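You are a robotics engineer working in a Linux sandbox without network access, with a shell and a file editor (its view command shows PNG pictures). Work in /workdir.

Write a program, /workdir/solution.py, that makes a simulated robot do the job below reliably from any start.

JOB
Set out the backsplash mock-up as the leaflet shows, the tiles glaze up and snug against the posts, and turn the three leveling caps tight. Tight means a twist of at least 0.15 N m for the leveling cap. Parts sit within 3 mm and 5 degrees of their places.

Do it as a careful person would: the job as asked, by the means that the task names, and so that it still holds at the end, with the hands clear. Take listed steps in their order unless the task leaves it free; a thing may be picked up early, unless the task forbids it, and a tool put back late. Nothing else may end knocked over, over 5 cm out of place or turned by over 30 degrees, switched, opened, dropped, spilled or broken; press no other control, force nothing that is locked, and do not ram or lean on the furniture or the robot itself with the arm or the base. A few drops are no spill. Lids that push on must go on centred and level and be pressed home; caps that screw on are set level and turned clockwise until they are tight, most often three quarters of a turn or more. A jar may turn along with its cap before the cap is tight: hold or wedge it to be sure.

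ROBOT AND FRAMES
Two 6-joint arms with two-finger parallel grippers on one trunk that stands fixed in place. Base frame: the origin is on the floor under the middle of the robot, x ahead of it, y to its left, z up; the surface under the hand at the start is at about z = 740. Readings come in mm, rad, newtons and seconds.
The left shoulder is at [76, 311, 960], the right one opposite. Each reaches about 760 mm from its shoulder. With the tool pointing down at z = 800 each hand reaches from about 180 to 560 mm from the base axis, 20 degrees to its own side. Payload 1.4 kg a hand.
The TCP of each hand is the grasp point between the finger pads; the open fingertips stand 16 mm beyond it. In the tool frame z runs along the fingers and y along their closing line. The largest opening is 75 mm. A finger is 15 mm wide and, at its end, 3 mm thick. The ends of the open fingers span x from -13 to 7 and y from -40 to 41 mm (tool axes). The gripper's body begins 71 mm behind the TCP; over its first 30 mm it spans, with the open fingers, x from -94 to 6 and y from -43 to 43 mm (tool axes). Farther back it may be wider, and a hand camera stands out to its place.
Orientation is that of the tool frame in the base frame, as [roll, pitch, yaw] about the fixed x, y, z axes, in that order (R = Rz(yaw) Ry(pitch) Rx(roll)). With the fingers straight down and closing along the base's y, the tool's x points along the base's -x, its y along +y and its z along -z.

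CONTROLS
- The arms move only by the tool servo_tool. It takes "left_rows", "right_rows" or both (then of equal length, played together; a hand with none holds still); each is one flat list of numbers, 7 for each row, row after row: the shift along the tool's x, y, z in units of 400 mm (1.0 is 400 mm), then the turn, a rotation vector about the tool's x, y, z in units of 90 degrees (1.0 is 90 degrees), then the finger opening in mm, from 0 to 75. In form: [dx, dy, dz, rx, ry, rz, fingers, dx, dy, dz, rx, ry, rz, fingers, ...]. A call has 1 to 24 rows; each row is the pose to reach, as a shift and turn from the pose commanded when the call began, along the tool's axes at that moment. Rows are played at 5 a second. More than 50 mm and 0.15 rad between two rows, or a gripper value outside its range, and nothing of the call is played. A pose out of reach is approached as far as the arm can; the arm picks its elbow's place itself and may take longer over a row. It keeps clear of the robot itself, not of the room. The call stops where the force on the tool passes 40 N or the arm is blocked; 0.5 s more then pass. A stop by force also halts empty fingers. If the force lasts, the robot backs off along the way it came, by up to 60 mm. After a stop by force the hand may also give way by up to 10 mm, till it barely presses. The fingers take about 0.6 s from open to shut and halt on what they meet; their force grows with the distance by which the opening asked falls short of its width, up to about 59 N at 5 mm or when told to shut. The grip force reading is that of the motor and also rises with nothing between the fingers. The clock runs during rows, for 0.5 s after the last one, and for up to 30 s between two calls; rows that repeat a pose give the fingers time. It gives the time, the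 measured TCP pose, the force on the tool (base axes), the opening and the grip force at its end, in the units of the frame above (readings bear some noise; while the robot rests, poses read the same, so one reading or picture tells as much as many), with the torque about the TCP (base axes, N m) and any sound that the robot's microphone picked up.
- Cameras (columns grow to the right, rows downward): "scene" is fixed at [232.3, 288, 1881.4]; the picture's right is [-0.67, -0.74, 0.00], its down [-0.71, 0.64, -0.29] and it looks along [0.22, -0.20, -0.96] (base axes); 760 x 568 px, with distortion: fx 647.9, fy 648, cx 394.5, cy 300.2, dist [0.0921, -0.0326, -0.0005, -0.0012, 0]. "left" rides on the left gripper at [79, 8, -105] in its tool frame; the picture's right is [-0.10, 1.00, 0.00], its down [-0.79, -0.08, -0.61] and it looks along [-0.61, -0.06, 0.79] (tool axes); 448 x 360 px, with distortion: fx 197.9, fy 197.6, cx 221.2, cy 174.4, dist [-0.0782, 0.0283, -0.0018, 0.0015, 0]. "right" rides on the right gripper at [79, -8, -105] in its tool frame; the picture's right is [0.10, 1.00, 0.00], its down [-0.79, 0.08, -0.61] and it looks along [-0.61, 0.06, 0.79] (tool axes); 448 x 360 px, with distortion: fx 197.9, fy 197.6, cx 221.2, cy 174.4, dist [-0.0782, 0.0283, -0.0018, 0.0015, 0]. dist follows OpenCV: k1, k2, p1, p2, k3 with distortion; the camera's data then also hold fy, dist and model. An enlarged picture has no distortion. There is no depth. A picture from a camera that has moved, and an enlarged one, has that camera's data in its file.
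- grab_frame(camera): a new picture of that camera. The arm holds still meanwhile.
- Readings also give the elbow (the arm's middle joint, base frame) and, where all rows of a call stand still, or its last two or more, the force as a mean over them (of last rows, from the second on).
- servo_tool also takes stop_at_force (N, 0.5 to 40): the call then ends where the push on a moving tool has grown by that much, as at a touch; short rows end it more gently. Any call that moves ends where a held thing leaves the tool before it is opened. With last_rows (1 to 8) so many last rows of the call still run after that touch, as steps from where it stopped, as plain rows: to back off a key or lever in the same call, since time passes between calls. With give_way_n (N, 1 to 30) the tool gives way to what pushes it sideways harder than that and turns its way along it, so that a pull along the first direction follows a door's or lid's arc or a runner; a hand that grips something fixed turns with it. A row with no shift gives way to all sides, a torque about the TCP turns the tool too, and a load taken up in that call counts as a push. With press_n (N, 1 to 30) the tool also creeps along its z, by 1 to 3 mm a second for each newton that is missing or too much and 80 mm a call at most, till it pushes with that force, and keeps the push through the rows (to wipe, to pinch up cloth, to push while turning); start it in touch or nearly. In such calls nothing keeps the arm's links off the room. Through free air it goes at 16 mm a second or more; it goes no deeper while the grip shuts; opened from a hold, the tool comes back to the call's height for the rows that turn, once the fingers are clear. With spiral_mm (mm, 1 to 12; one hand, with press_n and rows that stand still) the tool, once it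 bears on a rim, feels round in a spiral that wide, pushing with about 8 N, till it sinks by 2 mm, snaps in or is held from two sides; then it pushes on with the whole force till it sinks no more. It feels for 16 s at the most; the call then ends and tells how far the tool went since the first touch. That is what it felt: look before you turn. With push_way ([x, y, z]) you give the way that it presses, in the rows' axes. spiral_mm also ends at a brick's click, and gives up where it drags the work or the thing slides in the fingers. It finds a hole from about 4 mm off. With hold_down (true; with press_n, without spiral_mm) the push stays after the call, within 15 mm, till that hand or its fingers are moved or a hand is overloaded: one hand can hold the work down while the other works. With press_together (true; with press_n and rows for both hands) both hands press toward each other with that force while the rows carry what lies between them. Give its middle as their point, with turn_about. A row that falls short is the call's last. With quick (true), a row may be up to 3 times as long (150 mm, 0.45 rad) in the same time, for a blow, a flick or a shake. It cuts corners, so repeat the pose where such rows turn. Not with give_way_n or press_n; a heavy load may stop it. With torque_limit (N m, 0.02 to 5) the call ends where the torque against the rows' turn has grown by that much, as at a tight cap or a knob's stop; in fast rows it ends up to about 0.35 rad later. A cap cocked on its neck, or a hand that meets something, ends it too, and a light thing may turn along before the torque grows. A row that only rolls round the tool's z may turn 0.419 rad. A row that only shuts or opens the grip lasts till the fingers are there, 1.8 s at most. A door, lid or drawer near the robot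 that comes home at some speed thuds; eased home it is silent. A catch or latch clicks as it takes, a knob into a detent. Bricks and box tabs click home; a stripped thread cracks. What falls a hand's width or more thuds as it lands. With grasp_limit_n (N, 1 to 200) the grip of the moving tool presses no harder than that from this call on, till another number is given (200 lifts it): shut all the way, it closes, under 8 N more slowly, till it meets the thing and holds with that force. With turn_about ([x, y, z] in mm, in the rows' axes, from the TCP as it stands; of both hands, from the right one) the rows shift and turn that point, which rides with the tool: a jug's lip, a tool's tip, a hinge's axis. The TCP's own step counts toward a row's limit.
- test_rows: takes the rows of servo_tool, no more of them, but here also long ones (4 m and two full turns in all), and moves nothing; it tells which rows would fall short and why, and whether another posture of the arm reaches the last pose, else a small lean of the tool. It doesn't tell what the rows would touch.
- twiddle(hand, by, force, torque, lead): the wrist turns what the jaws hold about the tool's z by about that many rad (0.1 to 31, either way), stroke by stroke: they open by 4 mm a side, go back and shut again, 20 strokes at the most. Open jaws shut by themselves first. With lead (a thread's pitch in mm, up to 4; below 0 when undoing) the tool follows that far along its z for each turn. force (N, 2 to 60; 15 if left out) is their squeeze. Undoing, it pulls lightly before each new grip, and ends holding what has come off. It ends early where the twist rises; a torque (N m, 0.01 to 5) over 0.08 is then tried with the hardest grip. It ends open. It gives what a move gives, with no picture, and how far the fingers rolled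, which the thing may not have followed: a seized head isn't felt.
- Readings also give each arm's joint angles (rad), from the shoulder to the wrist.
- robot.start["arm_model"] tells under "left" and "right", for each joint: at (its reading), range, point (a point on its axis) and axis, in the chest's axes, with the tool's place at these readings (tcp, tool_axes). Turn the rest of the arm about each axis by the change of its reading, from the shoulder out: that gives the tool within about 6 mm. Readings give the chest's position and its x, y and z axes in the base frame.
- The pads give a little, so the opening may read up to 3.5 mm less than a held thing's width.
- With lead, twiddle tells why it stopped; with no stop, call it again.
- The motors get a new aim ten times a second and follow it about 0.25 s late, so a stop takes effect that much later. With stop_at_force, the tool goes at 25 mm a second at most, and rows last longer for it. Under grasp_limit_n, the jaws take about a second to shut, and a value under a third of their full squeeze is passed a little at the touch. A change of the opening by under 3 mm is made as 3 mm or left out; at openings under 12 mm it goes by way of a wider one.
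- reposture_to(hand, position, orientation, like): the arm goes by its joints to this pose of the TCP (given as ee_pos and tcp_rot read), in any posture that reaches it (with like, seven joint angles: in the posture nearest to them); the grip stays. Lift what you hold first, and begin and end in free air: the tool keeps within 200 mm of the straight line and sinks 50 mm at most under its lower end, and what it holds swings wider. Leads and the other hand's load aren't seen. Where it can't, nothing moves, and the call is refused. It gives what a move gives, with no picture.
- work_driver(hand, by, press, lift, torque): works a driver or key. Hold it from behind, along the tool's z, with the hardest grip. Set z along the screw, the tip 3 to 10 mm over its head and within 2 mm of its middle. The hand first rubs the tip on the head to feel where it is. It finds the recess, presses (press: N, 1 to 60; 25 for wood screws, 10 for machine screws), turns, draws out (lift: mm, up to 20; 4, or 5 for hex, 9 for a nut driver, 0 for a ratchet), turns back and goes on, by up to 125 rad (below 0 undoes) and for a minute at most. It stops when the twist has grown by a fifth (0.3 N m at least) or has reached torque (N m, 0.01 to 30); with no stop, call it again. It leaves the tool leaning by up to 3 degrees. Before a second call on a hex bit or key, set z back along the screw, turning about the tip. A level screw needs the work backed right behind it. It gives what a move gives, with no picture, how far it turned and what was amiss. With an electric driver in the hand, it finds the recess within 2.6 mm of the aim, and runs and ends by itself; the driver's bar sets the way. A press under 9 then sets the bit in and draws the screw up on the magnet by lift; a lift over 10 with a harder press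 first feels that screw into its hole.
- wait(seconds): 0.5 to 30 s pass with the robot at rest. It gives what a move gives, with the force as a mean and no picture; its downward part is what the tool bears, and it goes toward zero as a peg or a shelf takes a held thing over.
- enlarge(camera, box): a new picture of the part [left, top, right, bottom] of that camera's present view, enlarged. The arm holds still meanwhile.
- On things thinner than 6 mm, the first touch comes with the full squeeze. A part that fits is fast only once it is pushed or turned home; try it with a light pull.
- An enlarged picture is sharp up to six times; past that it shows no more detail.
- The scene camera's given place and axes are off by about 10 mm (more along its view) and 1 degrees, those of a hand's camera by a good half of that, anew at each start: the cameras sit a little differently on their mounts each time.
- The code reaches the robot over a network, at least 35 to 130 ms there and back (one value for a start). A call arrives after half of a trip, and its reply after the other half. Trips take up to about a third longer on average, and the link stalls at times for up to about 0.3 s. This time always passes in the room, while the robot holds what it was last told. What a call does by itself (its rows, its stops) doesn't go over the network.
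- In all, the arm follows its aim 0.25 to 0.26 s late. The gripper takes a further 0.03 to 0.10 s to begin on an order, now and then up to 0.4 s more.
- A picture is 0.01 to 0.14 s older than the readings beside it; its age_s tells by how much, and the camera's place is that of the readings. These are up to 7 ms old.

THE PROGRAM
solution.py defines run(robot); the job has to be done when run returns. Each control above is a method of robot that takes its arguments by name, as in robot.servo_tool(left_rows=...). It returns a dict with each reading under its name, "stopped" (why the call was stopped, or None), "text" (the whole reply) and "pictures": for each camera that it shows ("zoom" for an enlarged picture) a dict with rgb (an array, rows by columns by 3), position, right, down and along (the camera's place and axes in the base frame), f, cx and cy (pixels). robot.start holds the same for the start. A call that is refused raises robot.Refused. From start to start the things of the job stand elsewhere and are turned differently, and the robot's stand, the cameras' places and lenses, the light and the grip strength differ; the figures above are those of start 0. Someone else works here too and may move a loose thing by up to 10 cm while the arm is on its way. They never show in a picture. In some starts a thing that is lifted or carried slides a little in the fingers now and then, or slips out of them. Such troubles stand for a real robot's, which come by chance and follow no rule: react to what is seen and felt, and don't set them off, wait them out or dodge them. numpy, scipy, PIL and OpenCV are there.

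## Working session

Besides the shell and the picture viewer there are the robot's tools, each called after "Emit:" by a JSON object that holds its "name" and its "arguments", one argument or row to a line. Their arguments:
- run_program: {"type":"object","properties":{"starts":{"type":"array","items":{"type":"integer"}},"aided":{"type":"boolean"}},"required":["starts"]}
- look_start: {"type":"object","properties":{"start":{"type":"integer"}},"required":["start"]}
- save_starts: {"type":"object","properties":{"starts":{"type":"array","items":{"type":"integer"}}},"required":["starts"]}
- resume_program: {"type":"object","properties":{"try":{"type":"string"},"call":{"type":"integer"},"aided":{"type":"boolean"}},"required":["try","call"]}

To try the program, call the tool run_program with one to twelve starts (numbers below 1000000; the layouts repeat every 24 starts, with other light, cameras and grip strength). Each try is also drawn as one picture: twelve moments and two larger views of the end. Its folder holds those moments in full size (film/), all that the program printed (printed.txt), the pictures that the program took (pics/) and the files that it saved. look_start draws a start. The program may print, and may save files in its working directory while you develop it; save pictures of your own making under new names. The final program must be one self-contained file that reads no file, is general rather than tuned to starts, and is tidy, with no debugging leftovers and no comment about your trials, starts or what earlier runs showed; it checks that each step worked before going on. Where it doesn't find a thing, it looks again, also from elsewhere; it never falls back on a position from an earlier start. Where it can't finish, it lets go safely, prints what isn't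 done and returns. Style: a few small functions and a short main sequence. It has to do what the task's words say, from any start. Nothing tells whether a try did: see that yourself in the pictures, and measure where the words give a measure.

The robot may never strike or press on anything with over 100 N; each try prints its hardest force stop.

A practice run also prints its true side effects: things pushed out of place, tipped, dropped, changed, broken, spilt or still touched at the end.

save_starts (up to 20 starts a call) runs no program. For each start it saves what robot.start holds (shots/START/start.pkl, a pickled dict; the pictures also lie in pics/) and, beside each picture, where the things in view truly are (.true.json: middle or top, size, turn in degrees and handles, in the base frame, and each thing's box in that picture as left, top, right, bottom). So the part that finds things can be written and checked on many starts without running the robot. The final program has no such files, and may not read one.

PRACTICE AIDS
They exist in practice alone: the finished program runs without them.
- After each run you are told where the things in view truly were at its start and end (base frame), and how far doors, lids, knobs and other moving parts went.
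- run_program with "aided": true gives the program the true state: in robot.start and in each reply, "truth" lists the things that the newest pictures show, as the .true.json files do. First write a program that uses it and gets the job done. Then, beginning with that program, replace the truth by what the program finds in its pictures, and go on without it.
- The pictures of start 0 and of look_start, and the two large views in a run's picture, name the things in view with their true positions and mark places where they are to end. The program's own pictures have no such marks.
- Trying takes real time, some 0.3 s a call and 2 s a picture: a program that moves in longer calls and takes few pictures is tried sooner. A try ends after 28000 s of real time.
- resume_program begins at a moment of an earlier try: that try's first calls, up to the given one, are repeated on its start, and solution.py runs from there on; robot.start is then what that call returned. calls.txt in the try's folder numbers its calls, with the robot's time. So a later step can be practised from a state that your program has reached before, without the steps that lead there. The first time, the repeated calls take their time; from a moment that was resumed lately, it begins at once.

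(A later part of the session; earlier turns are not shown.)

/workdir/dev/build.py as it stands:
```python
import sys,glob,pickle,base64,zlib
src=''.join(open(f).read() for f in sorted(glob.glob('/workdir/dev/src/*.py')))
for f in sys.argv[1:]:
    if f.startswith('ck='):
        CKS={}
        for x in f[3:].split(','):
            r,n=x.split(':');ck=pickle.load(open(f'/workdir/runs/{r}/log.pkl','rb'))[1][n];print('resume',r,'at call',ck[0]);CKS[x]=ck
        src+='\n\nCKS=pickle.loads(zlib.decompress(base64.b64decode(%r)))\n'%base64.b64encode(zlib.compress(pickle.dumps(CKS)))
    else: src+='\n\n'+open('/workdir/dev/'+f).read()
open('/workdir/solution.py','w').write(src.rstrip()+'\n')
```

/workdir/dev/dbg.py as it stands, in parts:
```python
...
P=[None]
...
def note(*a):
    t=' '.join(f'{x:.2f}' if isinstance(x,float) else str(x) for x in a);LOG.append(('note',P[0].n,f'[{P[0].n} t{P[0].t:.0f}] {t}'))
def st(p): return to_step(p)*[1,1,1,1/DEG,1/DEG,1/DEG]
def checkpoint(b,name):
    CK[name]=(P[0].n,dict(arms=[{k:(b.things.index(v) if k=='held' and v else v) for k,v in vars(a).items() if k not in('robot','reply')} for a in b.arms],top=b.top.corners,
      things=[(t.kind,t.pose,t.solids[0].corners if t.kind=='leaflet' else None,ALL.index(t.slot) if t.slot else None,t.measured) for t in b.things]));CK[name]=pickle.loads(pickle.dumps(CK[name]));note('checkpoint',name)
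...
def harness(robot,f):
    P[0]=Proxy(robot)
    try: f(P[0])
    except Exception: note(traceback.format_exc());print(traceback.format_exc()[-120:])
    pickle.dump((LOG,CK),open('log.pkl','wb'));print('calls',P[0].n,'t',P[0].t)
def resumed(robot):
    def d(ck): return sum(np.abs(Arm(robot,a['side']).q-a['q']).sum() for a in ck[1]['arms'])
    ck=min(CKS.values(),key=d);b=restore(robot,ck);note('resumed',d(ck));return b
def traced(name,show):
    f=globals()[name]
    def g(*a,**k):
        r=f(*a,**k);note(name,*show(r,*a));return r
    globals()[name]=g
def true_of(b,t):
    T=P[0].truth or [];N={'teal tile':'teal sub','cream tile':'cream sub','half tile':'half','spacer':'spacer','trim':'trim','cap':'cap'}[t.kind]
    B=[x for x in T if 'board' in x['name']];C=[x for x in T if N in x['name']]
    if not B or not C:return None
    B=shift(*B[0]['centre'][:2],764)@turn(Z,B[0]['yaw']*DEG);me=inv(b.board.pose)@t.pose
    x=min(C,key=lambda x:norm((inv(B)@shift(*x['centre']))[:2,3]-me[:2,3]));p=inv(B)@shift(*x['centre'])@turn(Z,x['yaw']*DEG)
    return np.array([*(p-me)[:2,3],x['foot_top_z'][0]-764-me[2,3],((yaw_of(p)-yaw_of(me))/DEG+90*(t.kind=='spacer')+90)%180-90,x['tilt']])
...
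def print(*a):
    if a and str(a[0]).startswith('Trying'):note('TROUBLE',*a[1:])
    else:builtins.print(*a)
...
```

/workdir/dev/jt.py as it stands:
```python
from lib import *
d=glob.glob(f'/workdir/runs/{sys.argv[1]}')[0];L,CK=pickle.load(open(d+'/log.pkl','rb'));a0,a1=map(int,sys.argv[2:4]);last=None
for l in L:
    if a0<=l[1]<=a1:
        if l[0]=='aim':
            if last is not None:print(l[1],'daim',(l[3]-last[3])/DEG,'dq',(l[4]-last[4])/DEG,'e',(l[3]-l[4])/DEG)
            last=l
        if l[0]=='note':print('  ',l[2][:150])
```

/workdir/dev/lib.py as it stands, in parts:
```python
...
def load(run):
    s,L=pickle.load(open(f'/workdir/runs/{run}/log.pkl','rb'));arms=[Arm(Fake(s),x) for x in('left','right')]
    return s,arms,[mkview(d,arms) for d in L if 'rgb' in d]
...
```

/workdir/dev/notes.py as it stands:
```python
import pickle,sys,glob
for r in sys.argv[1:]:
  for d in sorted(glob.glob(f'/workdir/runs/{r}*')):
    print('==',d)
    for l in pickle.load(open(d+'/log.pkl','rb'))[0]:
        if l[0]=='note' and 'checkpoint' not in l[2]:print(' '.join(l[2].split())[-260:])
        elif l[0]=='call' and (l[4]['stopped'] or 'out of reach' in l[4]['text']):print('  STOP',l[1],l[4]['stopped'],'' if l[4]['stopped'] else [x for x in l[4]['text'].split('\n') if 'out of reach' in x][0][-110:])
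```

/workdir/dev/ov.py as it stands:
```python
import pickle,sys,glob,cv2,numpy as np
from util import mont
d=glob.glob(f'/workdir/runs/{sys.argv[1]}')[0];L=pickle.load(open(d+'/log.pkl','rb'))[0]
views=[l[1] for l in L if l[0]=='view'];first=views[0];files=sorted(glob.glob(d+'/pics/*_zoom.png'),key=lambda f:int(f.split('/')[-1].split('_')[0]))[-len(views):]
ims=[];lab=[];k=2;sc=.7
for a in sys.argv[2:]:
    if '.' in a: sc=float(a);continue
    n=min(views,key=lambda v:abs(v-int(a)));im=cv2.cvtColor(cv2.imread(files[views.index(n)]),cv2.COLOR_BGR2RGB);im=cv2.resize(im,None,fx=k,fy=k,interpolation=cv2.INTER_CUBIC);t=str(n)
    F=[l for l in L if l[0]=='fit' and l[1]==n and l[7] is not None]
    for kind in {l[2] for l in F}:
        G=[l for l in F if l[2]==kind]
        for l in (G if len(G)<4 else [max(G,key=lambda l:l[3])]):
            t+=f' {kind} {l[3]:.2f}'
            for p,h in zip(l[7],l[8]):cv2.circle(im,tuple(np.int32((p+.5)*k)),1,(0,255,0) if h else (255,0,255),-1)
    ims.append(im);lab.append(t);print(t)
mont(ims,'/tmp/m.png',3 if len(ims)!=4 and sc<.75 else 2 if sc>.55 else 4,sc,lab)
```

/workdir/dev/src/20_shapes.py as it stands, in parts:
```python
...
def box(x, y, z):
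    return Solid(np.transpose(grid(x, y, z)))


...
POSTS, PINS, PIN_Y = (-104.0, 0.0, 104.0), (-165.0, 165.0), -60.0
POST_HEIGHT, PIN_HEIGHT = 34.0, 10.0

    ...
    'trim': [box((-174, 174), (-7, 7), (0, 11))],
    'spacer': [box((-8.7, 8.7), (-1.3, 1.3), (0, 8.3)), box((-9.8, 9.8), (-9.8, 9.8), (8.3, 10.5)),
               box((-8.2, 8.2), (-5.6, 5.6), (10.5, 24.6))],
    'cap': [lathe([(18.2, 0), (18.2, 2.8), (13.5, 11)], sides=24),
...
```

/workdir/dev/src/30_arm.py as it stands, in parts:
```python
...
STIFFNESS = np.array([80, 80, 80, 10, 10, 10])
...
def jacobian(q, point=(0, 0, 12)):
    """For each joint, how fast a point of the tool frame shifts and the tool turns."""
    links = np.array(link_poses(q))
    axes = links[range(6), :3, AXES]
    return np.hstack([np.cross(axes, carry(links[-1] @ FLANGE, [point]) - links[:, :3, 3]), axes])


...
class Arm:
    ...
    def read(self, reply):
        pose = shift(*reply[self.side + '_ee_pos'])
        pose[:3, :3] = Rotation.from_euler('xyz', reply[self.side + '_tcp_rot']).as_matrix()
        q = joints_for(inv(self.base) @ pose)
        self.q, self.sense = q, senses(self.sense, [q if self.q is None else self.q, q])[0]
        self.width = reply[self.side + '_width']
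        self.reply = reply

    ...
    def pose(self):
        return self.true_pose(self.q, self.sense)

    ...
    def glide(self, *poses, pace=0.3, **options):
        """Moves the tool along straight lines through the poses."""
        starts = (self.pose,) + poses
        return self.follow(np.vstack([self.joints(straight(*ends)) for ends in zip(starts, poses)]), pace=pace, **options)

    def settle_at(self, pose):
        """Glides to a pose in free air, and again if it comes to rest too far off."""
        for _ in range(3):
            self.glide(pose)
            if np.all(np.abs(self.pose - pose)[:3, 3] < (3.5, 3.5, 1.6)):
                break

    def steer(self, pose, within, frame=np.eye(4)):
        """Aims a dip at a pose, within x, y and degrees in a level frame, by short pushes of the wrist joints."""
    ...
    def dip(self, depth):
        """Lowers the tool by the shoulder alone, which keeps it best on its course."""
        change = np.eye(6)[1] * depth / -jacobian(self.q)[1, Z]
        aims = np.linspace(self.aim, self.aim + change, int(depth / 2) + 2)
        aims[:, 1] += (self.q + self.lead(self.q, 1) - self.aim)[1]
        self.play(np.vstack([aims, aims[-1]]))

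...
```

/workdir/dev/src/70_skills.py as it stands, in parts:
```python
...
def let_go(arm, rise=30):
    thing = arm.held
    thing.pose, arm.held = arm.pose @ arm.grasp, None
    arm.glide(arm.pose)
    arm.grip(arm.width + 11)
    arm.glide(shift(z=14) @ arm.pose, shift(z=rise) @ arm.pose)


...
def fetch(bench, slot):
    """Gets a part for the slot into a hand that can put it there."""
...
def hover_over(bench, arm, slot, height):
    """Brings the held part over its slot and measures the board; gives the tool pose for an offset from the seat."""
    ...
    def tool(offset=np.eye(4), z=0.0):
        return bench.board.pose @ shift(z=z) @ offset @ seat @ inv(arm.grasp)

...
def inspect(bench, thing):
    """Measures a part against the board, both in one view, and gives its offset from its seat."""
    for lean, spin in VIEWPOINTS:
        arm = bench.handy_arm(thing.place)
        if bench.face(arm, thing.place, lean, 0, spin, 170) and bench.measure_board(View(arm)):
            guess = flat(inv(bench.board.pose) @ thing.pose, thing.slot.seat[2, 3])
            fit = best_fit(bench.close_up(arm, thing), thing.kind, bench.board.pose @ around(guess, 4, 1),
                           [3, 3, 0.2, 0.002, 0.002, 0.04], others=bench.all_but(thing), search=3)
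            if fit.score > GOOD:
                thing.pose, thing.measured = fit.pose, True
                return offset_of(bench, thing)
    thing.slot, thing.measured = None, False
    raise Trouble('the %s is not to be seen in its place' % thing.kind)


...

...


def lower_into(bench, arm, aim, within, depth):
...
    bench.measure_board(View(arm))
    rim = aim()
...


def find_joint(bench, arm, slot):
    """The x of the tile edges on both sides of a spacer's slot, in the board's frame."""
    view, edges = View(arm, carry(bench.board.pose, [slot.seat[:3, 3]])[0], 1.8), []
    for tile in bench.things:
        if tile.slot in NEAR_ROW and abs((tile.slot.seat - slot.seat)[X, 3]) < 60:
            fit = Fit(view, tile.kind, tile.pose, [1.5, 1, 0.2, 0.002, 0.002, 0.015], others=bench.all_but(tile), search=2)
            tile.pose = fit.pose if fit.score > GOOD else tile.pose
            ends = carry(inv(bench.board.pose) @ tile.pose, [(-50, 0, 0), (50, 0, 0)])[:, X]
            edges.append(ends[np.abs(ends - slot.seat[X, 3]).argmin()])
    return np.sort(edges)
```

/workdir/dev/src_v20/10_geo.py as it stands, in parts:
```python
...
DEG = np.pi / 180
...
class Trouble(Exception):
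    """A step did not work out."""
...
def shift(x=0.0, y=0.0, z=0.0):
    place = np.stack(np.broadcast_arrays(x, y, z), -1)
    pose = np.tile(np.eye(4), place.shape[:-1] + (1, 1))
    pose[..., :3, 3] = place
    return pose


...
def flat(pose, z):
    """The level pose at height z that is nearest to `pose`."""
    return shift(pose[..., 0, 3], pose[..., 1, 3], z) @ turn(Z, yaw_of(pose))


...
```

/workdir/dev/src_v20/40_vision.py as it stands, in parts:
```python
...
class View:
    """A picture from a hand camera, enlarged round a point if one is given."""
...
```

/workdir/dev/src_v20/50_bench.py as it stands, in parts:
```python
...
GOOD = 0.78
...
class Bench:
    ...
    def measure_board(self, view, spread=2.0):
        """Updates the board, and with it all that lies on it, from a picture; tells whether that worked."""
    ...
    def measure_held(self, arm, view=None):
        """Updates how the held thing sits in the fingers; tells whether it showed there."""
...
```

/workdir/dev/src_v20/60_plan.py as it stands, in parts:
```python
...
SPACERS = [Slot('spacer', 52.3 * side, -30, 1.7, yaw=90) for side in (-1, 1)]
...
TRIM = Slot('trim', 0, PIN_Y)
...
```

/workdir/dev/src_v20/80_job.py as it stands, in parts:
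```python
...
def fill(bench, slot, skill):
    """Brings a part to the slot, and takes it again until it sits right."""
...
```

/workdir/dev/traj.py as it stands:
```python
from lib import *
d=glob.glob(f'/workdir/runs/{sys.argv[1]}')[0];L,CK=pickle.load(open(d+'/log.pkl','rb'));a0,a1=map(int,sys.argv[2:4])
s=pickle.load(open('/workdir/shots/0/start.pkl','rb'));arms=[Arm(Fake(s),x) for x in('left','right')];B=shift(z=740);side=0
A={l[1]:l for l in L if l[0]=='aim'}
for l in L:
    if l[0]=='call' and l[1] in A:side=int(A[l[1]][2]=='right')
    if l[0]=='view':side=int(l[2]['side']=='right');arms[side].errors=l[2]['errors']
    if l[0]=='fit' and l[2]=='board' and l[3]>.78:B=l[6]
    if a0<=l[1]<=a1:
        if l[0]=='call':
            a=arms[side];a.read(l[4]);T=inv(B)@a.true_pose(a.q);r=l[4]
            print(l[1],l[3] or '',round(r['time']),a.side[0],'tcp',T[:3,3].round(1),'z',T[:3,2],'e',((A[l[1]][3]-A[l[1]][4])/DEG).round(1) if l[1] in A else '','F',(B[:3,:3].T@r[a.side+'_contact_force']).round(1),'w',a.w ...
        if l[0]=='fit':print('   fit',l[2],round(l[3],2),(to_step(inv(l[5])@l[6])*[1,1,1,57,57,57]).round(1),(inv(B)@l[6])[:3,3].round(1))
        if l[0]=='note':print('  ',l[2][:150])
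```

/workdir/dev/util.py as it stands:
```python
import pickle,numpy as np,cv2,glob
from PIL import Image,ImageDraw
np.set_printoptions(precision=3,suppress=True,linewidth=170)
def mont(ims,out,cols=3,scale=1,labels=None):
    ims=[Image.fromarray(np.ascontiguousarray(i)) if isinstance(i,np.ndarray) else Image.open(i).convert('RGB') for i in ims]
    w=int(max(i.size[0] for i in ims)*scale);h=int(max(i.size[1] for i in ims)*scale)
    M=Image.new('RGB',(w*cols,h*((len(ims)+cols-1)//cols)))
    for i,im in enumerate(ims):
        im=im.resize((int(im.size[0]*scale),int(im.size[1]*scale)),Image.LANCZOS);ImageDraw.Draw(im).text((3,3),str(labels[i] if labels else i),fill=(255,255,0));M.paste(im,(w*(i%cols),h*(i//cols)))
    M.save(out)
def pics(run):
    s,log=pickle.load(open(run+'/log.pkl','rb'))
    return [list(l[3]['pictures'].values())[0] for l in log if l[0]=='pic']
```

```bash
cd /workdir/dev; python3 - <<'E'
p='src/70_skills.py';s=open(p).read()
a=s.index("def height_of");b=s.index("def find_joint")
s=s[:a]+'''def dip_to(arm, pose):
    """Dips to the height of a pose, or till the hand bears on something; tells how much higher it stays."""
    for extra in (0.5, 1.5, 2.5):
        left = (arm.pose - pose)[Z, 3]
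        if left > 0.9:
            arm.dip(min(left + extra, 9))
    return (arm.pose - pose)[Z, 3]


def lower_into(bench, arm, aim, within, depth):
    """Lines the held part up over the tool pose that `aim` gives, and dips; tells how far it sank past that pose."""
    arm.settle_at(shift(z=3.5) @ aim())
    bench.measure_board(View(arm))
    rim = aim()
    arm.steer(shift(z=-1) @ rim, within, bench.board.pose)
    return depth - dip_to(arm, shift(z=-depth) @ rim)


'''+s[b:]
open(p,'w').write(s)
E
cat > p9.py <<'E'
def job(robot):
    b=resumed(robot)
    for slot in SPACERS:
        arm=fetch(b,slot);sp=arm.held;tool=hover_over(b,arm,slot,25)
        for k in range(3):
            n=P[0].n;e=find_joint(b,arm,slot);x=e.mean()-slot.seat[X,3]
            d=lower_into(b,arm,lambda:tool(shift(x),8.3),(.35,1.5,1),3.5);p=inv(b.board.pose)@arm.pose@arm.grasp
            if d>1.8:
                arm.steer(tool(shift(x),1.5),(.4,1.2,1.5),b.board.pose);dip_to(arm,tool(z=.3))
            p2=inv(b.board.pose)@arm.pose@arm.grasp;View(arm);sp.pose=arm.pose@arm.grasp
            note('joint',e,'calls',P[0].n-n,'sank',d,'at',p[:3,3],p2[:3,3],'true-me',true_of(b,sp))
            if k<2:arm.glide(tool(shift(x),20),pace=.2);b.measure_held(arm);b.measure_board(View(arm))
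        sp.slot=slot;let_go(arm);inspect(b,sp)
    checkpoint(b,'spacers')
    slot=TRIM;arm=fetch(b,slot);t=arm.held;tool=hover_over(b,arm,slot,25);note('grasp',st(arm.grasp))
    for k in range(6):
        n=P[0].n
        d=lower_into(b,arm,lambda:tool(z=10),(.6,.6,.2),4.5);p=inv(b.board.pose)@arm.pose@arm.grasp;View(arm);t.pose=arm.pose@arm.grasp
        note('calls',P[0].n-n,'sank',d,'at',st(inv(flat(p,0).round())@p),'true-me',true_of(b,t),[x['foot_top_z'] for x in P[0].truth if 'trim' in x['name']],'e',(arm.aim-arm.q)/DEG)
        if k<5:arm.glide(tool(z=22),pace=.2);note(b.measure_held(arm),st(arm.grasp));b.measure_board(View(arm))
def run(robot): harness(robot,job)
E
python3 build.py dbg.py ck=020_start0:tiles p9.py
```

```text
resume 020_start0 at call 418
```

Emit:
{"name": "resume_program", "arguments": {
  "try": "020_start0",
  "call": 418,
  "aided": true
}}

```text
start 0: the program ran to its end; ended at 996 s after 122 calls; force stops 0; side effects: none; picture: runs/025_start0/film.png
truly, at the start (base frame, mm): tile mock-up board middle [477.0, 31.0, 769.0], turned -95.0 degrees; cream half tile middle [697.0, -362.0, 745.0], turned -111.0 degrees; teal subway tile middle [284.0, 285.0, 745.0], turned -13.0 degrees; teal subway tile middle [610.0, 473.0, 745.0], turned -100.0 degrees; cream half tile middle [477.0, -342.0, 745.0], turned -80.0 degrees; teal subway tile middle [642.0, 271.0, 745.0], turned 9.0 degrees; cream subway tile middle [499.0, 312.0, 745.0], turned -57.0 degrees; teal subway tile middle [496.0, 516.0, 745.0], turned -154.0 degrees; joint spacer middle [687.0, -270.0, 752.0], turned -119.0 degrees; joint spacer middle [308.0, -391.0, 752.0], turned 157.0 degrees; edge trim middle [307.0, -77.0, 745.0], turned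 -102.0 degrees; leveling cap middle [391.0, -272.0, 757.0], turned 101.0 degrees; leveling cap middle [388.0, -363.0, 757.0], turned 162.0 degrees; leveling cap middle [407.0, -437.0, 757.0], turned -70.0 degrees
truly, at the end (base frame, mm): tile mock-up board middle [477.0, 31.0, 769.0], turned -95.0 degrees; cream half tile middle [492.0, -101.0, 769.0], turned -95.0 degrees; teal subway tile middle [460.0, 138.0, 769.0], turned 84.0 degrees; teal subway tile middle [441.0, -72.0, 769.0], turned -94.0 degrees; cream half tile middle [516.0, 157.0, 769.0], turned -95.0 degrees; teal subway tile middle [509.0, 80.0, 769.0], turned -95.0 degrees; cream subway tile middle [450.0, 31.0, 769.0], turned -96.0 degrees; teal subway tile middle [499.0, -23.0, 769.0], turned 85.0 degrees; joint spacer middle [446.0, -17.0, 786.0], turned -95.0 degrees; joint spacer middle [452.0, 87.0, 778.0], turned 85.0 degrees; edge trim middle [307.0, -77.0, 745.0], turned -102.0 degrees; leveling cap middle [391.0, -272.0, 757.0], turned 101.0 degrees; leveling cap middle [407.0, -437.0, 757.0], turned -70.0 degrees; leaflet middle [819.0, 38.0, 873.0], turned -90.0 degrees
ble('the %s is not to be seen in its place' % thing.kind)
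<run_path>.Trouble: the spacer is not to be seen in its place

calls 540 t 995.4
```

```bash
cd /workdir/dev; python3 notes.py 025 | cut -c1-300
```

```text
== /workdir/runs/025_start0
[418 t0] resumed 0.00
[428 t839] pick spacer r c 0.72 lean 35 w 11.10 [-0.4 0. -0.2 0. 0.2 0. ]
[444 t860] joint [-55.3 -51.1] calls 12 sank 5.76 at [-51. -30.7 4.2] [-52.6 -30.8 2.5] true-me [ 1.2 -0.8 -0.5 0. 1. ]
[456 t872] joint [-56.6 -49. ] calls 9 sank 2.91 at [-51.5 -30.9 7. ] [-52.9 -30.2 2.3] true-me [ 0.3 0.5 -0.3 0.4 1. ]
[471 t889] joint [-57. -48.9] calls 12 sank 4.68 at [-52.3 -31.7 5.2] [-53.5 -30.2 2.4] true-me [ 1. -0.5 -0.4 0. 1. ]
[479 t907] inspect spacer [-52. -30.] [-1.4 0.3 -0. 0.5] true-me [ 1.1 0. 0.3 -0.5 0. ]
[487 t928] pick spacer r c 1.43 lean 45 w 11.10 [ 0. -0. -1. -0. -0.2 0. ]
[501 t946] joint [51.1 54.3] calls 11 sank -0.57 at [ 50.5 -27.8 10.6] [ 50.5 -27.8 10.6] true-me [ 0.9 2.1 -0.6 0. 1. ]
[517 t964] joint [50.9 54. ] calls 13 sank -0.67 at [ 51.7 -28.6 10.7] [ 51.7 -28.6 10.7] true-me [ 0.8 2. -0.7 0. 1. ]
[528 t976] joint [50.9 54.1] calls 8 sank -0.35 at [ 50.9 -29.1 10.4] [ 50.9 -29.1 10.4] true-me [ 0.6 2.5 -0.4 -0.2 1. ]
~~^^^^^^ File "solution.py", line 1446, in g r=f(*a,**k);note(name,*show(r,*a));return r File "solution.py", line 1275, in inspect raise Trouble('the %s is not to be seen in its place' % thing.kind) <run_path>.Trouble: the spacer is not to be seen in its place
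```

```bash
cd /workdir/dev; python3 jt.py 025_start0 430 472 | cut -c1-170; python3 ov.py 025_start0 433 435 444 491 .7
```

```text
434 daim [-0.3   1.66 -0.   -1.06  0.33  0.17] dq [-0.43  1.77 -0.21 -1.62  0.13  0.04] e [ 0.02  0.2  -0.06  0.12  0.08 -0.01]
435 daim [ 0.03  0.   -0.   -0.01  0.02 -0.01] dq [-0.    0.23 -0.84  0.83  0.05 -0.01] e [ 0.05 -0.03  0.78 -0.72  0.05 -0.01]
436 daim [ 0.   -0.01 -0.    0.01  0.01  0.  ] dq [ 0.03 -0.06  0.22 -0.33 -0.02 -0.05] e [ 0.03  0.02  0.55 -0.38  0.08  0.04]
438 daim [ 0.    0.   -0.26  0.28  0.28  0.  ] dq [ 0.    0.2  -0.19  0.02  0.2   0.01] e [ 0.03 -0.18  0.48 -0.12  0.15  0.02]
439 daim [0.   2.25 0.   0.   0.   0.  ] dq [-0.05  1.22  0.09 -0.01  0.08  0.  ] e [ 0.08  0.85  0.39 -0.11  0.08  0.02]
440 daim [ 0.   -0.31 -0.1  -0.26  0.23  0.25] dq [-0.06 -0.13  0.59 -0.68  0.42  0.24] e [ 0.14  0.67 -0.3   0.31 -0.12  0.03]
441 daim [ 0.    0.    0.   -0.56  0.    0.  ] dq [ 0.03 -0.04 -0.05 -0.07 -0.02  0.06] e [ 0.11  0.72 -0.25 -0.18 -0.1  -0.02]
442 daim [0.   0.   0.   0.02 0.   0.  ] dq [ 0.07  0.24 -0.41 -0.02 -0.07  0.08] e [ 0.04  0.48  0.16 -0.14 -0.03 -0.11]
443 daim [ 0.    0.    0.    0.29  0.   -0.19] dq [-0.04 -0.02  0.14  0.13  0.08 -0.38] e [ 0.08  0.5   0.01  0.02 -0.11  0.08]
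   [444 t860] joint [-55.3 -51.1] calls 12 sank 5.76 at [-51.  -30.7   4.2] [-52.6 -30.8   2.5] true-me [ 1.2 -0.8 -0.5  0.   1. ]
445 daim [ 0.24 -2.62 -0.19  1.37 -0.68 -0.16] dq [ 0.23 -1.99 -0.25  1.25 -0.74 -0.28] e [ 0.08 -0.13  0.08  0.14 -0.06  0.2 ]
449 daim [-0.34  1.06 -0.12 -0.46  0.63  0.16] dq [-0.33  0.42  0.25 -0.58  0.47 -0.02] e [ 0.08  0.51 -0.3   0.25  0.1   0.37]
450 daim [ 0.03  0.    0.   -0.01 -0.    0.  ] dq [-0.04  0.32 -0.29  0.4   0.19  0.24] e [ 0.14  0.19 -0.   -0.16 -0.09  0.13]
452 daim [-0.    0.    0.   -0.24  0.    0.02] dq [-0.07 -0.01  0.01 -0.58  0.1   0.14] e [ 0.2   0.2  -0.01  0.17 -0.19  0.01]
453 daim [0.   1.87 0.   0.   0.   0.  ] dq [ 0.1   0.8   0.12  0.16 -0.12  0.1 ] e [ 0.1   1.27 -0.13  0.01 -0.07 -0.09]
454 daim [ 0.   -0.72  0.   -0.53  0.21  0.3 ] dq [-0.01 -0.05  0.22 -0.82  0.15  0.07] e [ 0.11  0.59 -0.35  0.3  -0.01  0.14]
455 daim [0.  1.1 0.  0.  0.  0. ] dq [ 0.03  0.75 -0.46  0.33 -0.04  0.13] e [ 0.08  0.95  0.11 -0.02  0.02  0.01]
   [456 t872] joint [-56.6 -49. ] calls 9 sank 2.91 at [-51.5 -30.9   7. ] [-52.9 -30.2   2.3] true-me [ 0.3  0.5 -0.3  0.4  1. ]
457 daim [ 0.05 -2.92 -0.78  2.04 -0.38 -0.57] dq [-0.04 -2.23 -0.16  1.44 -0.26 -0.75] e [ 0.17  0.25 -0.51  0.57 -0.1   0.2 ]
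461 daim [ 0.18  0.56  1.07 -1.62 -0.32  0.22] dq [ 0.01  0.25  1.27 -1.63 -0.13  0.26] e [ 0.34  0.56 -0.71  0.57 -0.29  0.16]
462 daim [ 0.   -0.    0.   -0.01  0.    0.  ] dq [ 0.09  0.4  -0.66  0.7  -0.27  0.22] e [ 0.25  0.17 -0.05 -0.14 -0.02 -0.06]
464 daim [-0.12  0.    0.   -0.24  0.79  0.22] dq [-0.12  0.02  0.02 -0.44  0.49  0.06] e [ 0.25  0.15 -0.07  0.05  0.29  0.1 ]
465 daim [0.   0.   0.   0.   0.17 0.  ] dq [ 0.05  0.    0.07 -0.05  0.67 -0.05] e [ 0.2   0.15 -0.14  0.11 -0.22  0.16]
466 daim [0.   1.76 0.   0.   0.   0.  ] dq [ 0.03  0.62  0.06 -0.14 -0.06  0.05] e [ 0.17  1.28 -0.2   0.24 -0.16  0.11]
467 daim [0.   0.08 0.   0.   0.   0.  ] dq [-0.05  0.02  0.44 -0.28  0.   -0.01] e [ 0.22  1.35 -0.64  0.52 -0.16  0.12]
468 daim [-0.08 -0.8   0.35 -0.97  0.04  0.16] dq [ 0.02  0.03 -0.01 -0.59 -0.22  0.03] e [ 0.12  0.52 -0.28  0.14  0.1   0.25]
469 daim [0.   1.04 0.   0.   0.   0.  ] dq [-0.01  0.22 -0.1   0.01  0.05 -0.06] e [ 0.13  1.34 -0.17  0.13  0.05  0.31]
470 daim [0.   0.16 0.   0.   0.   0.  ] dq [-0.07 -0.01  0.44 -0.41 -0.02  0.05] e [ 0.2   1.52 -0.61  0.54  0.06  0.26]
   [471 t889] joint [-57.  -48.9] calls 12 sank 4.68 at [-52.3 -31.7   5.2] [-53.5 -30.2   2.4] true-me [ 1.  -0.5 -0.4  0.   1. ]
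472 daim [-0.2  -1.53  0.61 -0.56 -0.06 -0.26] dq [ 0.   -0.04  0.12 -0.2  -0.05  0.05] e [-0.    0.04 -0.12  0.18  0.05 -0.05]
433 cream tile 0.94 teal tile 0.91
433 cream tile 0.94 teal tile 0.91
444
491 cream tile 0.94 teal tile 0.94
```

```bash
cd /workdir/dev; cat > t30.py <<'E'
from lib import *
L,CK=pickle.load(open(f'/workdir/runs/{sys.argv[1]}/log.pkl','rb'));C={l[1]:l for l in L if l[0]=='call'}
for l in L:
    if l[0]=='aim' and int(sys.argv[2])<=l[1]<=int(sys.argv[3]):
        r=C[l[1]][4];J=jacobian(l[4],(0,0,0));tau=J[:,:3]@r[l[2]+'_contact_force']/1000+J[:,3:]@r[l[2]+'_ft_torque']
        print(l[1],'e',(l[3]-l[4])/DEG,'from torque',-tau/STIFFNESS/DEG,'q',(l[4]/DEG)[1:4])
E
python3 t30.py 025_start0 433 471
```

```text
434 e [ 0.02  0.2  -0.06  0.12  0.08 -0.01] from torque [ 0.29 -1.04 -1.51 -8.56  0.7   1.51] q [ 57.86 -30.82  43.22]
435 e [ 0.05 -0.03  0.78 -0.72  0.05 -0.01] from torque [-0.51  0.26  1.08  7.96 -1.72 -1.24] q [ 58.09 -31.66  44.04]
436 e [ 0.03  0.02  0.55 -0.38  0.08  0.04] from torque [-0.16  0.5   0.84  5.04 -0.49 -0.72] q [ 58.03 -31.44  43.71]
438 e [ 0.03 -0.18  0.48 -0.12  0.15  0.02] from torque [ 0.13 -0.15 -0.05  0.24  0.24 -0.16] q [ 58.23 -31.63  43.74]
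439 e [ 0.08  0.85  0.39 -0.11  0.08  0.02] from torque [-0.23  0.23 -0.12 -2.08 -0.13  0.51] q [ 59.45 -31.54  43.73]
440 e [ 0.14  0.67 -0.3   0.31 -0.12  0.03] from torque [ 0.44  0.03 -0.48 -4.13  1.31  0.66] q [ 59.32 -30.94  43.05]
441 e [ 0.11  0.72 -0.25 -0.18 -0.1  -0.02] from torque [ 0.01 -1.04 -1.35 -7.43 -0.33  0.96] q [ 59.28 -31.    42.98]
442 e [ 0.04  0.48  0.16 -0.14 -0.03 -0.11] from torque [ 0.13 -0.31 -0.67 -4.42  0.44  0.8 ] q [ 59.52 -31.4   42.96]
443 e [ 0.08  0.5   0.01  0.02 -0.11  0.08] from torque [ 0.48 -0.42 -1.06 -7.29  1.41  1.15] q [ 59.5  -31.26  43.09]
445 e [ 0.08 -0.13  0.08  0.14 -0.06  0.2 ] from torque [ 0.12 -0.05  0.01  0.29  0.08  0.25] q [ 57.51 -31.51  44.34]
449 e [ 0.08  0.51 -0.3   0.25  0.1   0.37] from torque [  0.63  -1.26  -2.3  -14.3    1.59   2.24] q [ 57.92 -31.26  43.77]
450 e [ 0.14  0.19 -0.   -0.16 -0.09  0.13] from torque [0.51 0.35 0.27 0.87 1.35 0.12] q [ 58.24 -31.56  44.17]
452 e [ 0.2   0.2  -0.01  0.17 -0.19  0.01] from torque [-0.56  0.32  0.95  6.93 -1.64 -1.53] q [ 58.23 -31.55  43.59]
453 e [ 0.1   1.27 -0.13  0.01 -0.07 -0.09] from torque [-0.19  0.88  0.66  1.92 -0.07 -0.28] q [ 59.04 -31.42  43.75]
454 e [ 0.11  0.59 -0.35  0.3  -0.01  0.14] from torque [-0.05  0.18  0.39  2.59 -0.03 -0.49] q [ 58.99 -31.2   42.93]
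455 e [ 0.08  0.95  0.11 -0.02  0.02  0.01] from torque [-0.06  0.3  -0.14 -2.46 -0.1   0.24] q [ 59.74 -31.67  43.26]
457 e [ 0.17  0.25 -0.51  0.57 -0.1   0.2 ] from torque [-0.57  0.36  0.89  6.11 -1.41 -1.13] q [ 57.51 -31.82  44.7 ]
461 e [ 0.34  0.56 -0.71  0.57 -0.29  0.16] from torque [-0.28 -0.51 -0.39 -1.01 -0.56  0.02] q [ 57.76 -30.55  43.08]
462 e [ 0.25  0.17 -0.05 -0.14 -0.02 -0.06] from torque [-0.15 -0.15 -0.01  0.6  -0.66 -0.37] q [ 58.15 -31.21  43.78]
464 e [ 0.25  0.15 -0.07  0.05  0.29  0.1 ] from torque [-0.51  0.94  1.89 12.18 -1.32 -1.94] q [ 58.17 -31.19  43.35]
465 e [ 0.2   0.15 -0.14  0.11 -0.22  0.16] from torque [ 0.3   0.01 -0.15 -1.24  0.81  0.14] q [ 58.17 -31.12  43.29]
466 e [ 0.17  1.28 -0.2   0.24 -0.16  0.11] from torque [0.21 0.62 0.35 0.38 0.96 0.02] q [ 58.79 -31.06  43.16]
467 e [ 0.22  1.35 -0.64  0.52 -0.16  0.12] from torque [ 0.21  0.12 -0.36 -3.48  0.83  0.61] q [ 58.81 -30.62  42.88]
468 e [ 0.12  0.52 -0.28  0.14  0.1   0.25] from torque [-0.15  0.23  0.17  0.39 -0.15  0.13] q [ 58.84 -30.63  42.29]
469 e [ 0.13  1.34 -0.17  0.13  0.05  0.31] from torque [-0.04  0.2  -0.18 -2.42  0.28  0.45] q [ 59.06 -30.74  42.3 ]
470 e [ 0.2   1.52 -0.61  0.54  0.06  0.26] from torque [-0.33  0.58  0.72  3.63 -0.46 -0.75] q [ 59.05 -30.3   41.89]
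```

View /tmp/m.png

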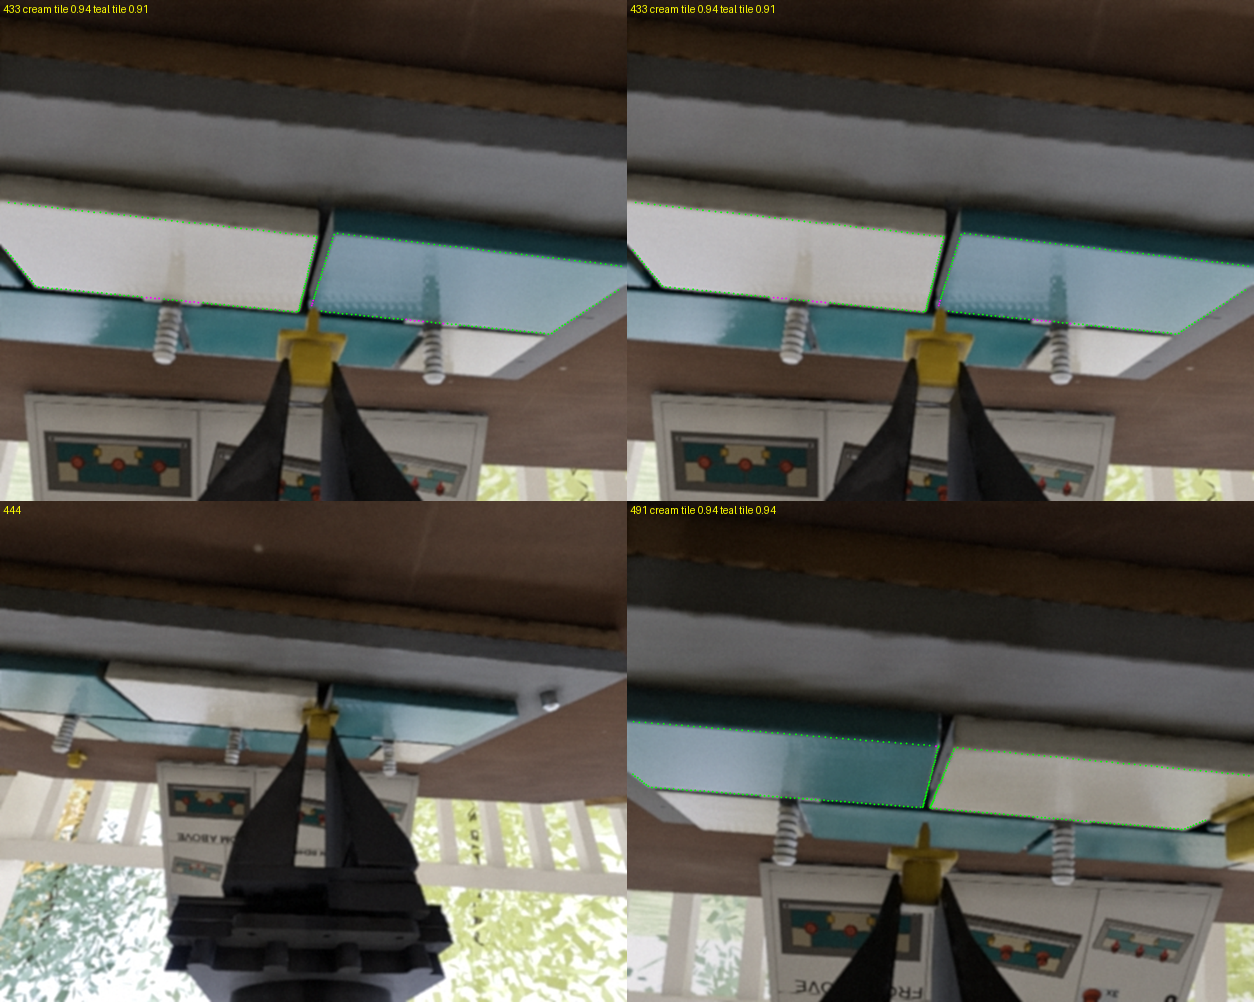

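```bash
cd /workdir/dev; python3 - <<'E'
import pickle
L=pickle.load(open('/workdir/runs/025_start0/log.pkl','rb'))[0]
print([(l[1],round(l[3],2)) for l in L if l[0]=='fit' and l[2]=='spacer' and l[3]>.78][:40])
E
python3 ov.py 025_start0 431 489 479 540 .7
```

```text
[(420, 0.94), (420, 0.94), (420, 0.94), (422, 0.9), (422, 0.92), (422, 0.93), (424, 0.92), (431, 0.95), (446, 0.92), (458, 0.93), (479, 0.94), (483, 0.94)]
431 spacer 0.95
489 spacer 0.67 spacer 0.69
479 spacer 0.94
540 spacer 0.50
```

View /tmp/m.png

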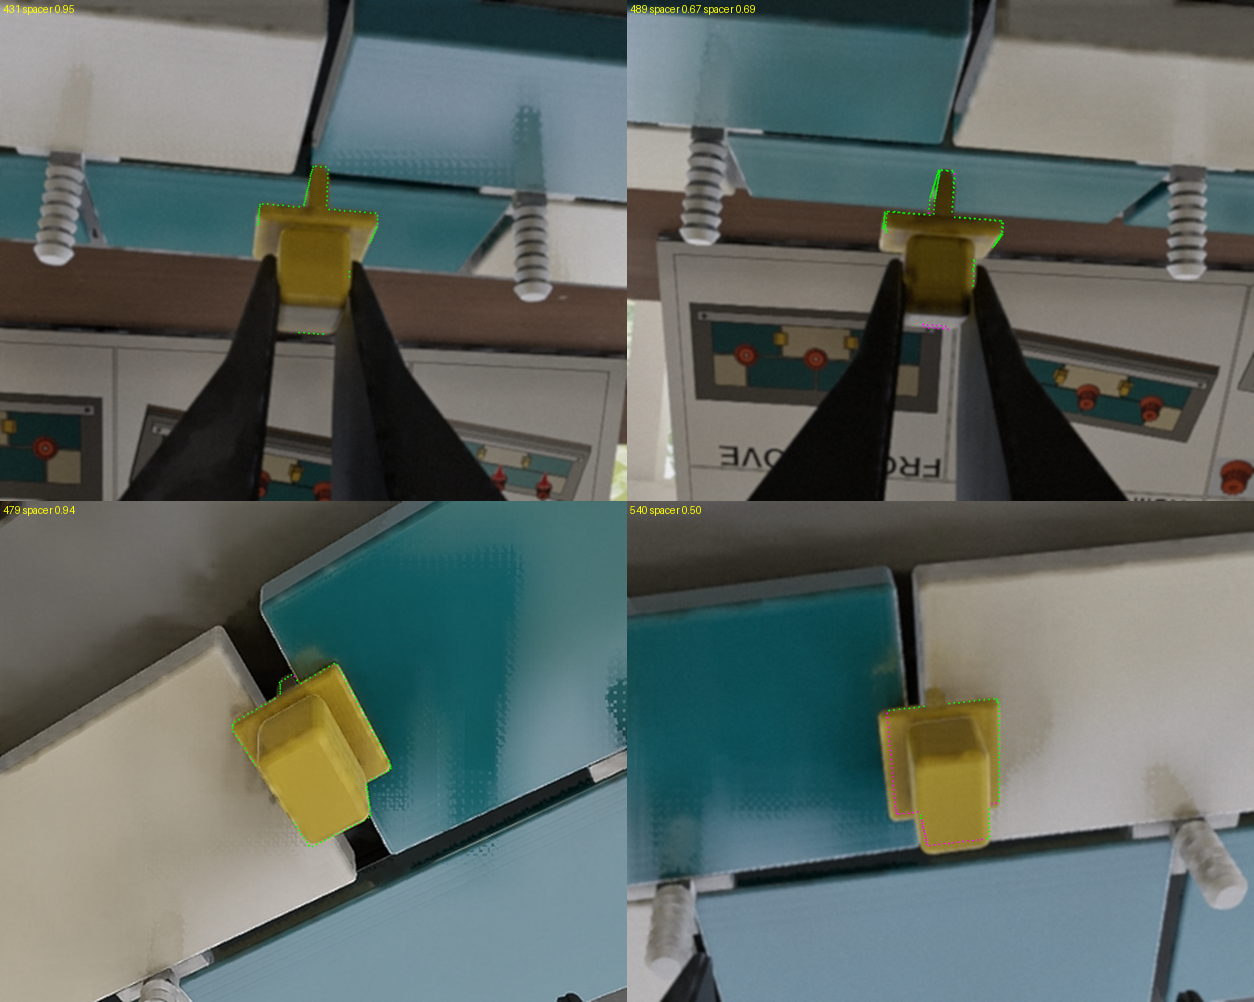

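```bash
cd /workdir/dev; python3 - <<'E'
p='src/70_skills.py';s=open(p).read()
s+='''

def set_spacer(bench, arm, slot):
    """Lowers the spacer's blade into the joint; tells whether it sits right."""
    spacer, tool = arm.held, hover_over(bench, arm, slot, 22)
    for aside in (0, 0, 0.7, -0.7, 0, 1.4, -1.4, 0):
        offset = shift(find_joint(bench, arm, slot).mean() - slot.seat[X, 3] + aside)
        if lower_into(bench, arm, lambda: tool(offset, BLADE), (0.35, 1.0, 1.0), 3.5) > 2:
            break
        arm.glide(tool(offset, 20))
        bench.measure_held(arm)
        bench.measure_board(View(arm))
    else:
        raise Trouble('%s does not go in' % slot)
    spacer.slot = slot
    let_go(arm)
    x, y, _, spin = inspect(bench, spacer)
    return max(abs(x), abs(y), abs(spin) / 1.7) < 2.3
'''
s=s.replace("arm.steer(shift(z=-1) @ rim, within","arm.steer(shift(z=-2) @ rim, within")
open(p,'w').write(s)
p='src/20_shapes.py';s=open(p).read()
s=s.replace("POST_HEIGHT, PIN_HEIGHT = 34.0, 10.0","POST_HEIGHT, PIN_HEIGHT, BLADE = 34.0, 10.0, 8.3")
s=s.replace("""[box((-8.7, 8.7), (-1.3, 1.3), (0, 8.3)), box((-9.8, 9.8), (-9.8, 9.8), (8.3, 10.5)),
               box(""","""[box((-8.7, 8.7), (-1.3, 1.3), (0, BLADE)), box((-9.8, 9.8), (-9.8, 9.8), (BLADE, 10.5)),
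               box(""")
open(p,'w').write(s)
p='src/50_bench.py';s=open(p).read()
s=s.replace("""            if fit.score > GOOD:
                arm.held.pose, arm.grasp""","""            if fit.score > GOOD - 0.15:
                arm.held.pose, arm.grasp""")
open(p,'w').write(s)
E
cat >> dbg.py <<'E'
traced('find_joint',lambda r,*a:(r,))
traced('lower_into',lambda r,b,a,*k:(float(r),st(inv(flat(inv(b.board.pose)@a.pose@a.grasp,0).round())@inv(b.board.pose)@a.pose@a.grasp)))
E
cat > p9.py <<'E'
def job(robot):
    b=resumed(robot)
    for slot in SPACERS[::-1]:fill(b,slot,set_spacer)
    checkpoint(b,'spacers')
    slot=TRIM;arm=fetch(b,slot);t=arm.held;tool=hover_over(b,arm,slot,25);note('grasp',st(arm.grasp))
    for k in range(7):
        n=P[0].n
        d=lower_into(b,arm,lambda:tool(z=10),(.6,.6,.2),4.5);View(arm);t.pose=arm.pose@arm.grasp
        note('calls',P[0].n-n,'true-me',true_of(b,t),[x['foot_top_z'] for x in P[0].truth if 'trim' in x['name']],'e',(arm.aim-arm.q)/DEG)
        if k<6:arm.glide(tool(z=22),pace=.2);note(b.measure_held(arm),st(arm.grasp));b.measure_board(View(arm))
def run(robot): harness(robot,job)
E
python3 build.py dbg.py ck=020_start0:tiles p9.py
```

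```text
resume 020_start0 at call 418
```

Emit:
{"name": "resume_program", "arguments": {
  "try": "020_start0",
  "call": 418,
  "aided": true
}}

```text
start 0: the program ran to its end; ended at 1323 s after 315 calls; force stops 0; side effects: none; picture: runs/026_start0/film.png
truly, at the start (base frame, mm): tile mock-up board middle [477.0, 31.0, 769.0], turned -95.0 degrees; cream half tile middle [697.0, -362.0, 745.0], turned -111.0 degrees; teal subway tile middle [284.0, 285.0, 745.0], turned -13.0 degrees; teal subway tile middle [610.0, 473.0, 745.0], turned -100.0 degrees; cream half tile middle [477.0, -342.0, 745.0], turned -80.0 degrees; teal subway tile middle [642.0, 271.0, 745.0], turned 9.0 degrees; cream subway tile middle [499.0, 312.0, 745.0], turned -57.0 degrees; teal subway tile middle [496.0, 516.0, 745.0], turned -154.0 degrees; joint spacer middle [687.0, -270.0, 752.0], turned -119.0 degrees; joint spacer middle [308.0, -391.0, 752.0], turned 157.0 degrees; edge trim middle [307.0, -77.0, 745.0], turned -102.0 degrees; leveling cap middle [391.0, -272.0, 757.0], turned 101.0 degrees; leveling cap middle [388.0, -363.0, 757.0], turned 162.0 degrees; leveling cap middle [407.0, -437.0, 757.0], turned -70.0 degrees
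truly, at the end (base frame, mm): tile mock-up board middle [477.0, 31.0, 769.0], turned -95.0 degrees; cream half tile middle [492.0, -101.0, 769.0], turned -95.0 degrees; teal subway tile middle [460.0, 137.0, 769.0], turned 83.0 degrees; teal subway tile middle [439.0, -79.0, 769.0], turned -94.0 degrees; cream half tile middle [516.0, 157.0, 769.0], turned -95.0 degrees; teal subway tile middle [509.0, 80.0, 769.0], turned -95.0 degrees; cream subway tile middle [451.0, 35.0, 769.0], turned -96.0 degrees; teal subway tile middle [499.0, -23.0, 769.0], turned 85.0 degrees; joint spacer middle [396.0, -203.0, 753.0], turned -150.0 degrees; joint spacer middle [448.0, -24.0, 777.0], turned -96.0 degrees; edge trim middle [307.0, -77.0, 745.0], turned -102.0 degrees; leveling cap middle [391.0, -272.0, 757.0], turned 101.0 degrees; leveling cap middle [407.0, -437.0, 757.0], turned -70.0 degrees; leaflet middle [819.0, 38.0, 873.0], turned -90.0 degrees
move = plan.spot[:2, 3] - thing.place[:2]
           ~~~~~~~~~^^^^^^^
TypeError: 'NoneType' object is not subscriptable

calls 733 t 1323.2
```

```bash
cd /workdir/dev; python3 notes.py 026 | cut -c1-300
```

```text
== /workdir/runs/026_start0
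[418 t0] resumed 0.00
[428 t838] pick spacer r c 0.08 lean 10 w 11.10 [ 0.1 0. -0.6 0. -0.1 0. ]
[433 t844] find_joint [49.5 54.8]
[443 t858] lower_into 3.63 [-0.4 -0.1 6.3 0.2 0.7 -0.1]
[449 t866] inspect spacer [ 52. -30.] [ 0.6 -2.4 -0.1 0.6] true-me [ 0.2 -0.1 0.4 0.4 0. ]
[455 t877] examine spacer False [450.8 -16.2] vs exp [-0. -0. -0.]
[477 t918] look_again [('spacer', array([460., -17.]))]
[483 t933] examine spacer False [460. -17.] vs exp [0. 0. 0.]
[506 t970] look_again [('spacer', array([460., -10.]))]
[512 t983] examine spacer False [460. -10.] vs exp [0. 0. 0.]
[536 t1030] look_again [('spacer', array([454., -17.]))]
[542 t1046] examine spacer False [454. -17.] vs exp [0. 0. 0.]
[565 t1087] look_again [('spacer', array([463., -16.]))]
[573 t1104] pick spacer r c 2.02 lean 45 w 11.10 [-3.9 -0. -1.8 -0. -0.4 0. ]
[577 t1108] find_joint [48.6 54.3]
[594 t1133] lower_into -10.66 [-0.2 0.4 20.8 -2.2 0.6 0.2]
[598 t1135] find_joint [48.4 56.3]
[615 t1160] lower_into -9.42 [-0. -0. 19.7 -1.1 1.5 0.3]
[619 t1162] find_joint [49.1 56.3]
[636 t1187] lower_into -9.90 [ 0.4 0.2 20.2 -1. 1.5 0.1]
[640 t1189] find_joint [48.6 56.3]
[657 t1214] lower_into -9.60 [-0. -0.2 19.8 -1.4 0.9 0.1]
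[661 t1216] find_joint [47.7 58.3]
[668 t1228] lower_into -10.35 [ 0.3 0.2 20.6 -1. 1.5 -0.3]
[672 t1230] find_joint [48.5 59.1]
[689 t1255] lower_into -10.25 [ 0.5 0.2 20.5 -1.1 1.3 0.2]
[693 t1257] find_joint [48.5 60.7]
[707 t1278] lower_into -8.47 [-0.3 0.4 18.7 -1.7 1.2 0.3]
[711 t1280] find_joint [47.1 61.4]
[719 t1293] lower_into -7.65 [ 0. 0.4 18. -2. 1.7 0. ]
[722 t1295] TROUBLE the spacer at (52, -30) on the board does not go in
[733 t1323] examine spacer True [474.9 -14.9] vs exp [ -0.2 -11.9 -0.6]
^^^^^^^^^^^^^^^^^^^^^^^^^^^^^^^^ File "solution.py", line 1464, in g r=f(*a,**k);note(name,*show(r,*a));return r File "solution.py", line 1209, in drag move = plan.spot[:2, 3] - thing.place[:2] ~~~~~~~~~^^^^^^^ TypeError: 'NoneType' object is not subscriptable
```

```bash
cd /workdir/dev; python3 traj.py 026_start0 428 449 | cut -c1-200| grep -v "^4[34].* r tcp"; python3 ov.py 026_start0 431 449 451 567 569 575 .65
```

```text
428  838 r tcp [ 326.9 -390.9   58.7] z [-0.06 -0.18 -0.98] e [ 0.1  0.   0.6 -0.3 -0.  -0.1] F [ 0.1 -0.4  0.5] w 11.1 q [-0.38  0.28  0.7   0.64 -0.18  1.58] 
   [428 t838] pick spacer r c 0.08 lean 10  w 11.10 [ 0.1  0.  -0.6  0.  -0.1  0. ]
429  843 r tcp [449.6 -15.   78.1] z [ 0.17 -0.01 -0.99] e  F [0.8 0.1 2. ] w 11.1 q [ 0.6   0.96 -0.52  1.05 -0.08  0.66] 
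   fit spacer 0.62 [ 1.   0.1 -0.4  0.2  0.1 -0.1] [453.1 -17.   49.5]
   fit spacer 0.96 [ 2.   0.3 -3.   0.4  4.2 -0.4] [454.1 -16.8  47. ]
   fit board 0.98 [ 1.1  0.1 -1.6  0.1 -0.2 -0.2] [0. 0. 0.]
   fit cream tile 0.96 [ 0.8 -0.4 -0.2  0.1  0.   0.1] [ -0.5 -26.7  -0.3]
   fit teal tile 0.91 [-0.3 -0.2  0.2 -0.  -0.1 -0.1] [104.8 -26.7   0.2]
   [433 t844] find_joint [49.5 54.8]
   fit board 0.98 [-1.1  0.3  0.6  0.   0.2  0.1] [ 0. -0.  0.]
   [443 t858] lower_into 3.63 [-0.4 -0.1  6.3  0.2  0.7 -0.1]
   fit board 0.97 [-0.   0.   0.6  0.1 -0.1 -0. ] [-0. -0.  0.]
   fit spacer 0.9 [-2.  -0.8 -0.1  0.  -0.   0.7] [ 52.9 -32.4   1.6]
   [449 t866] inspect spacer [ 52. -30.] [ 0.6 -2.4 -0.1  0.6] true-me [ 0.2 -0.1  0.4  0.4  0. ]
431 spacer 0.62 spacer 0.96
449 spacer 0.90
451
567 spacer 0.94
567 spacer 0.94
575 spacer 0.54 spacer 0.58
```

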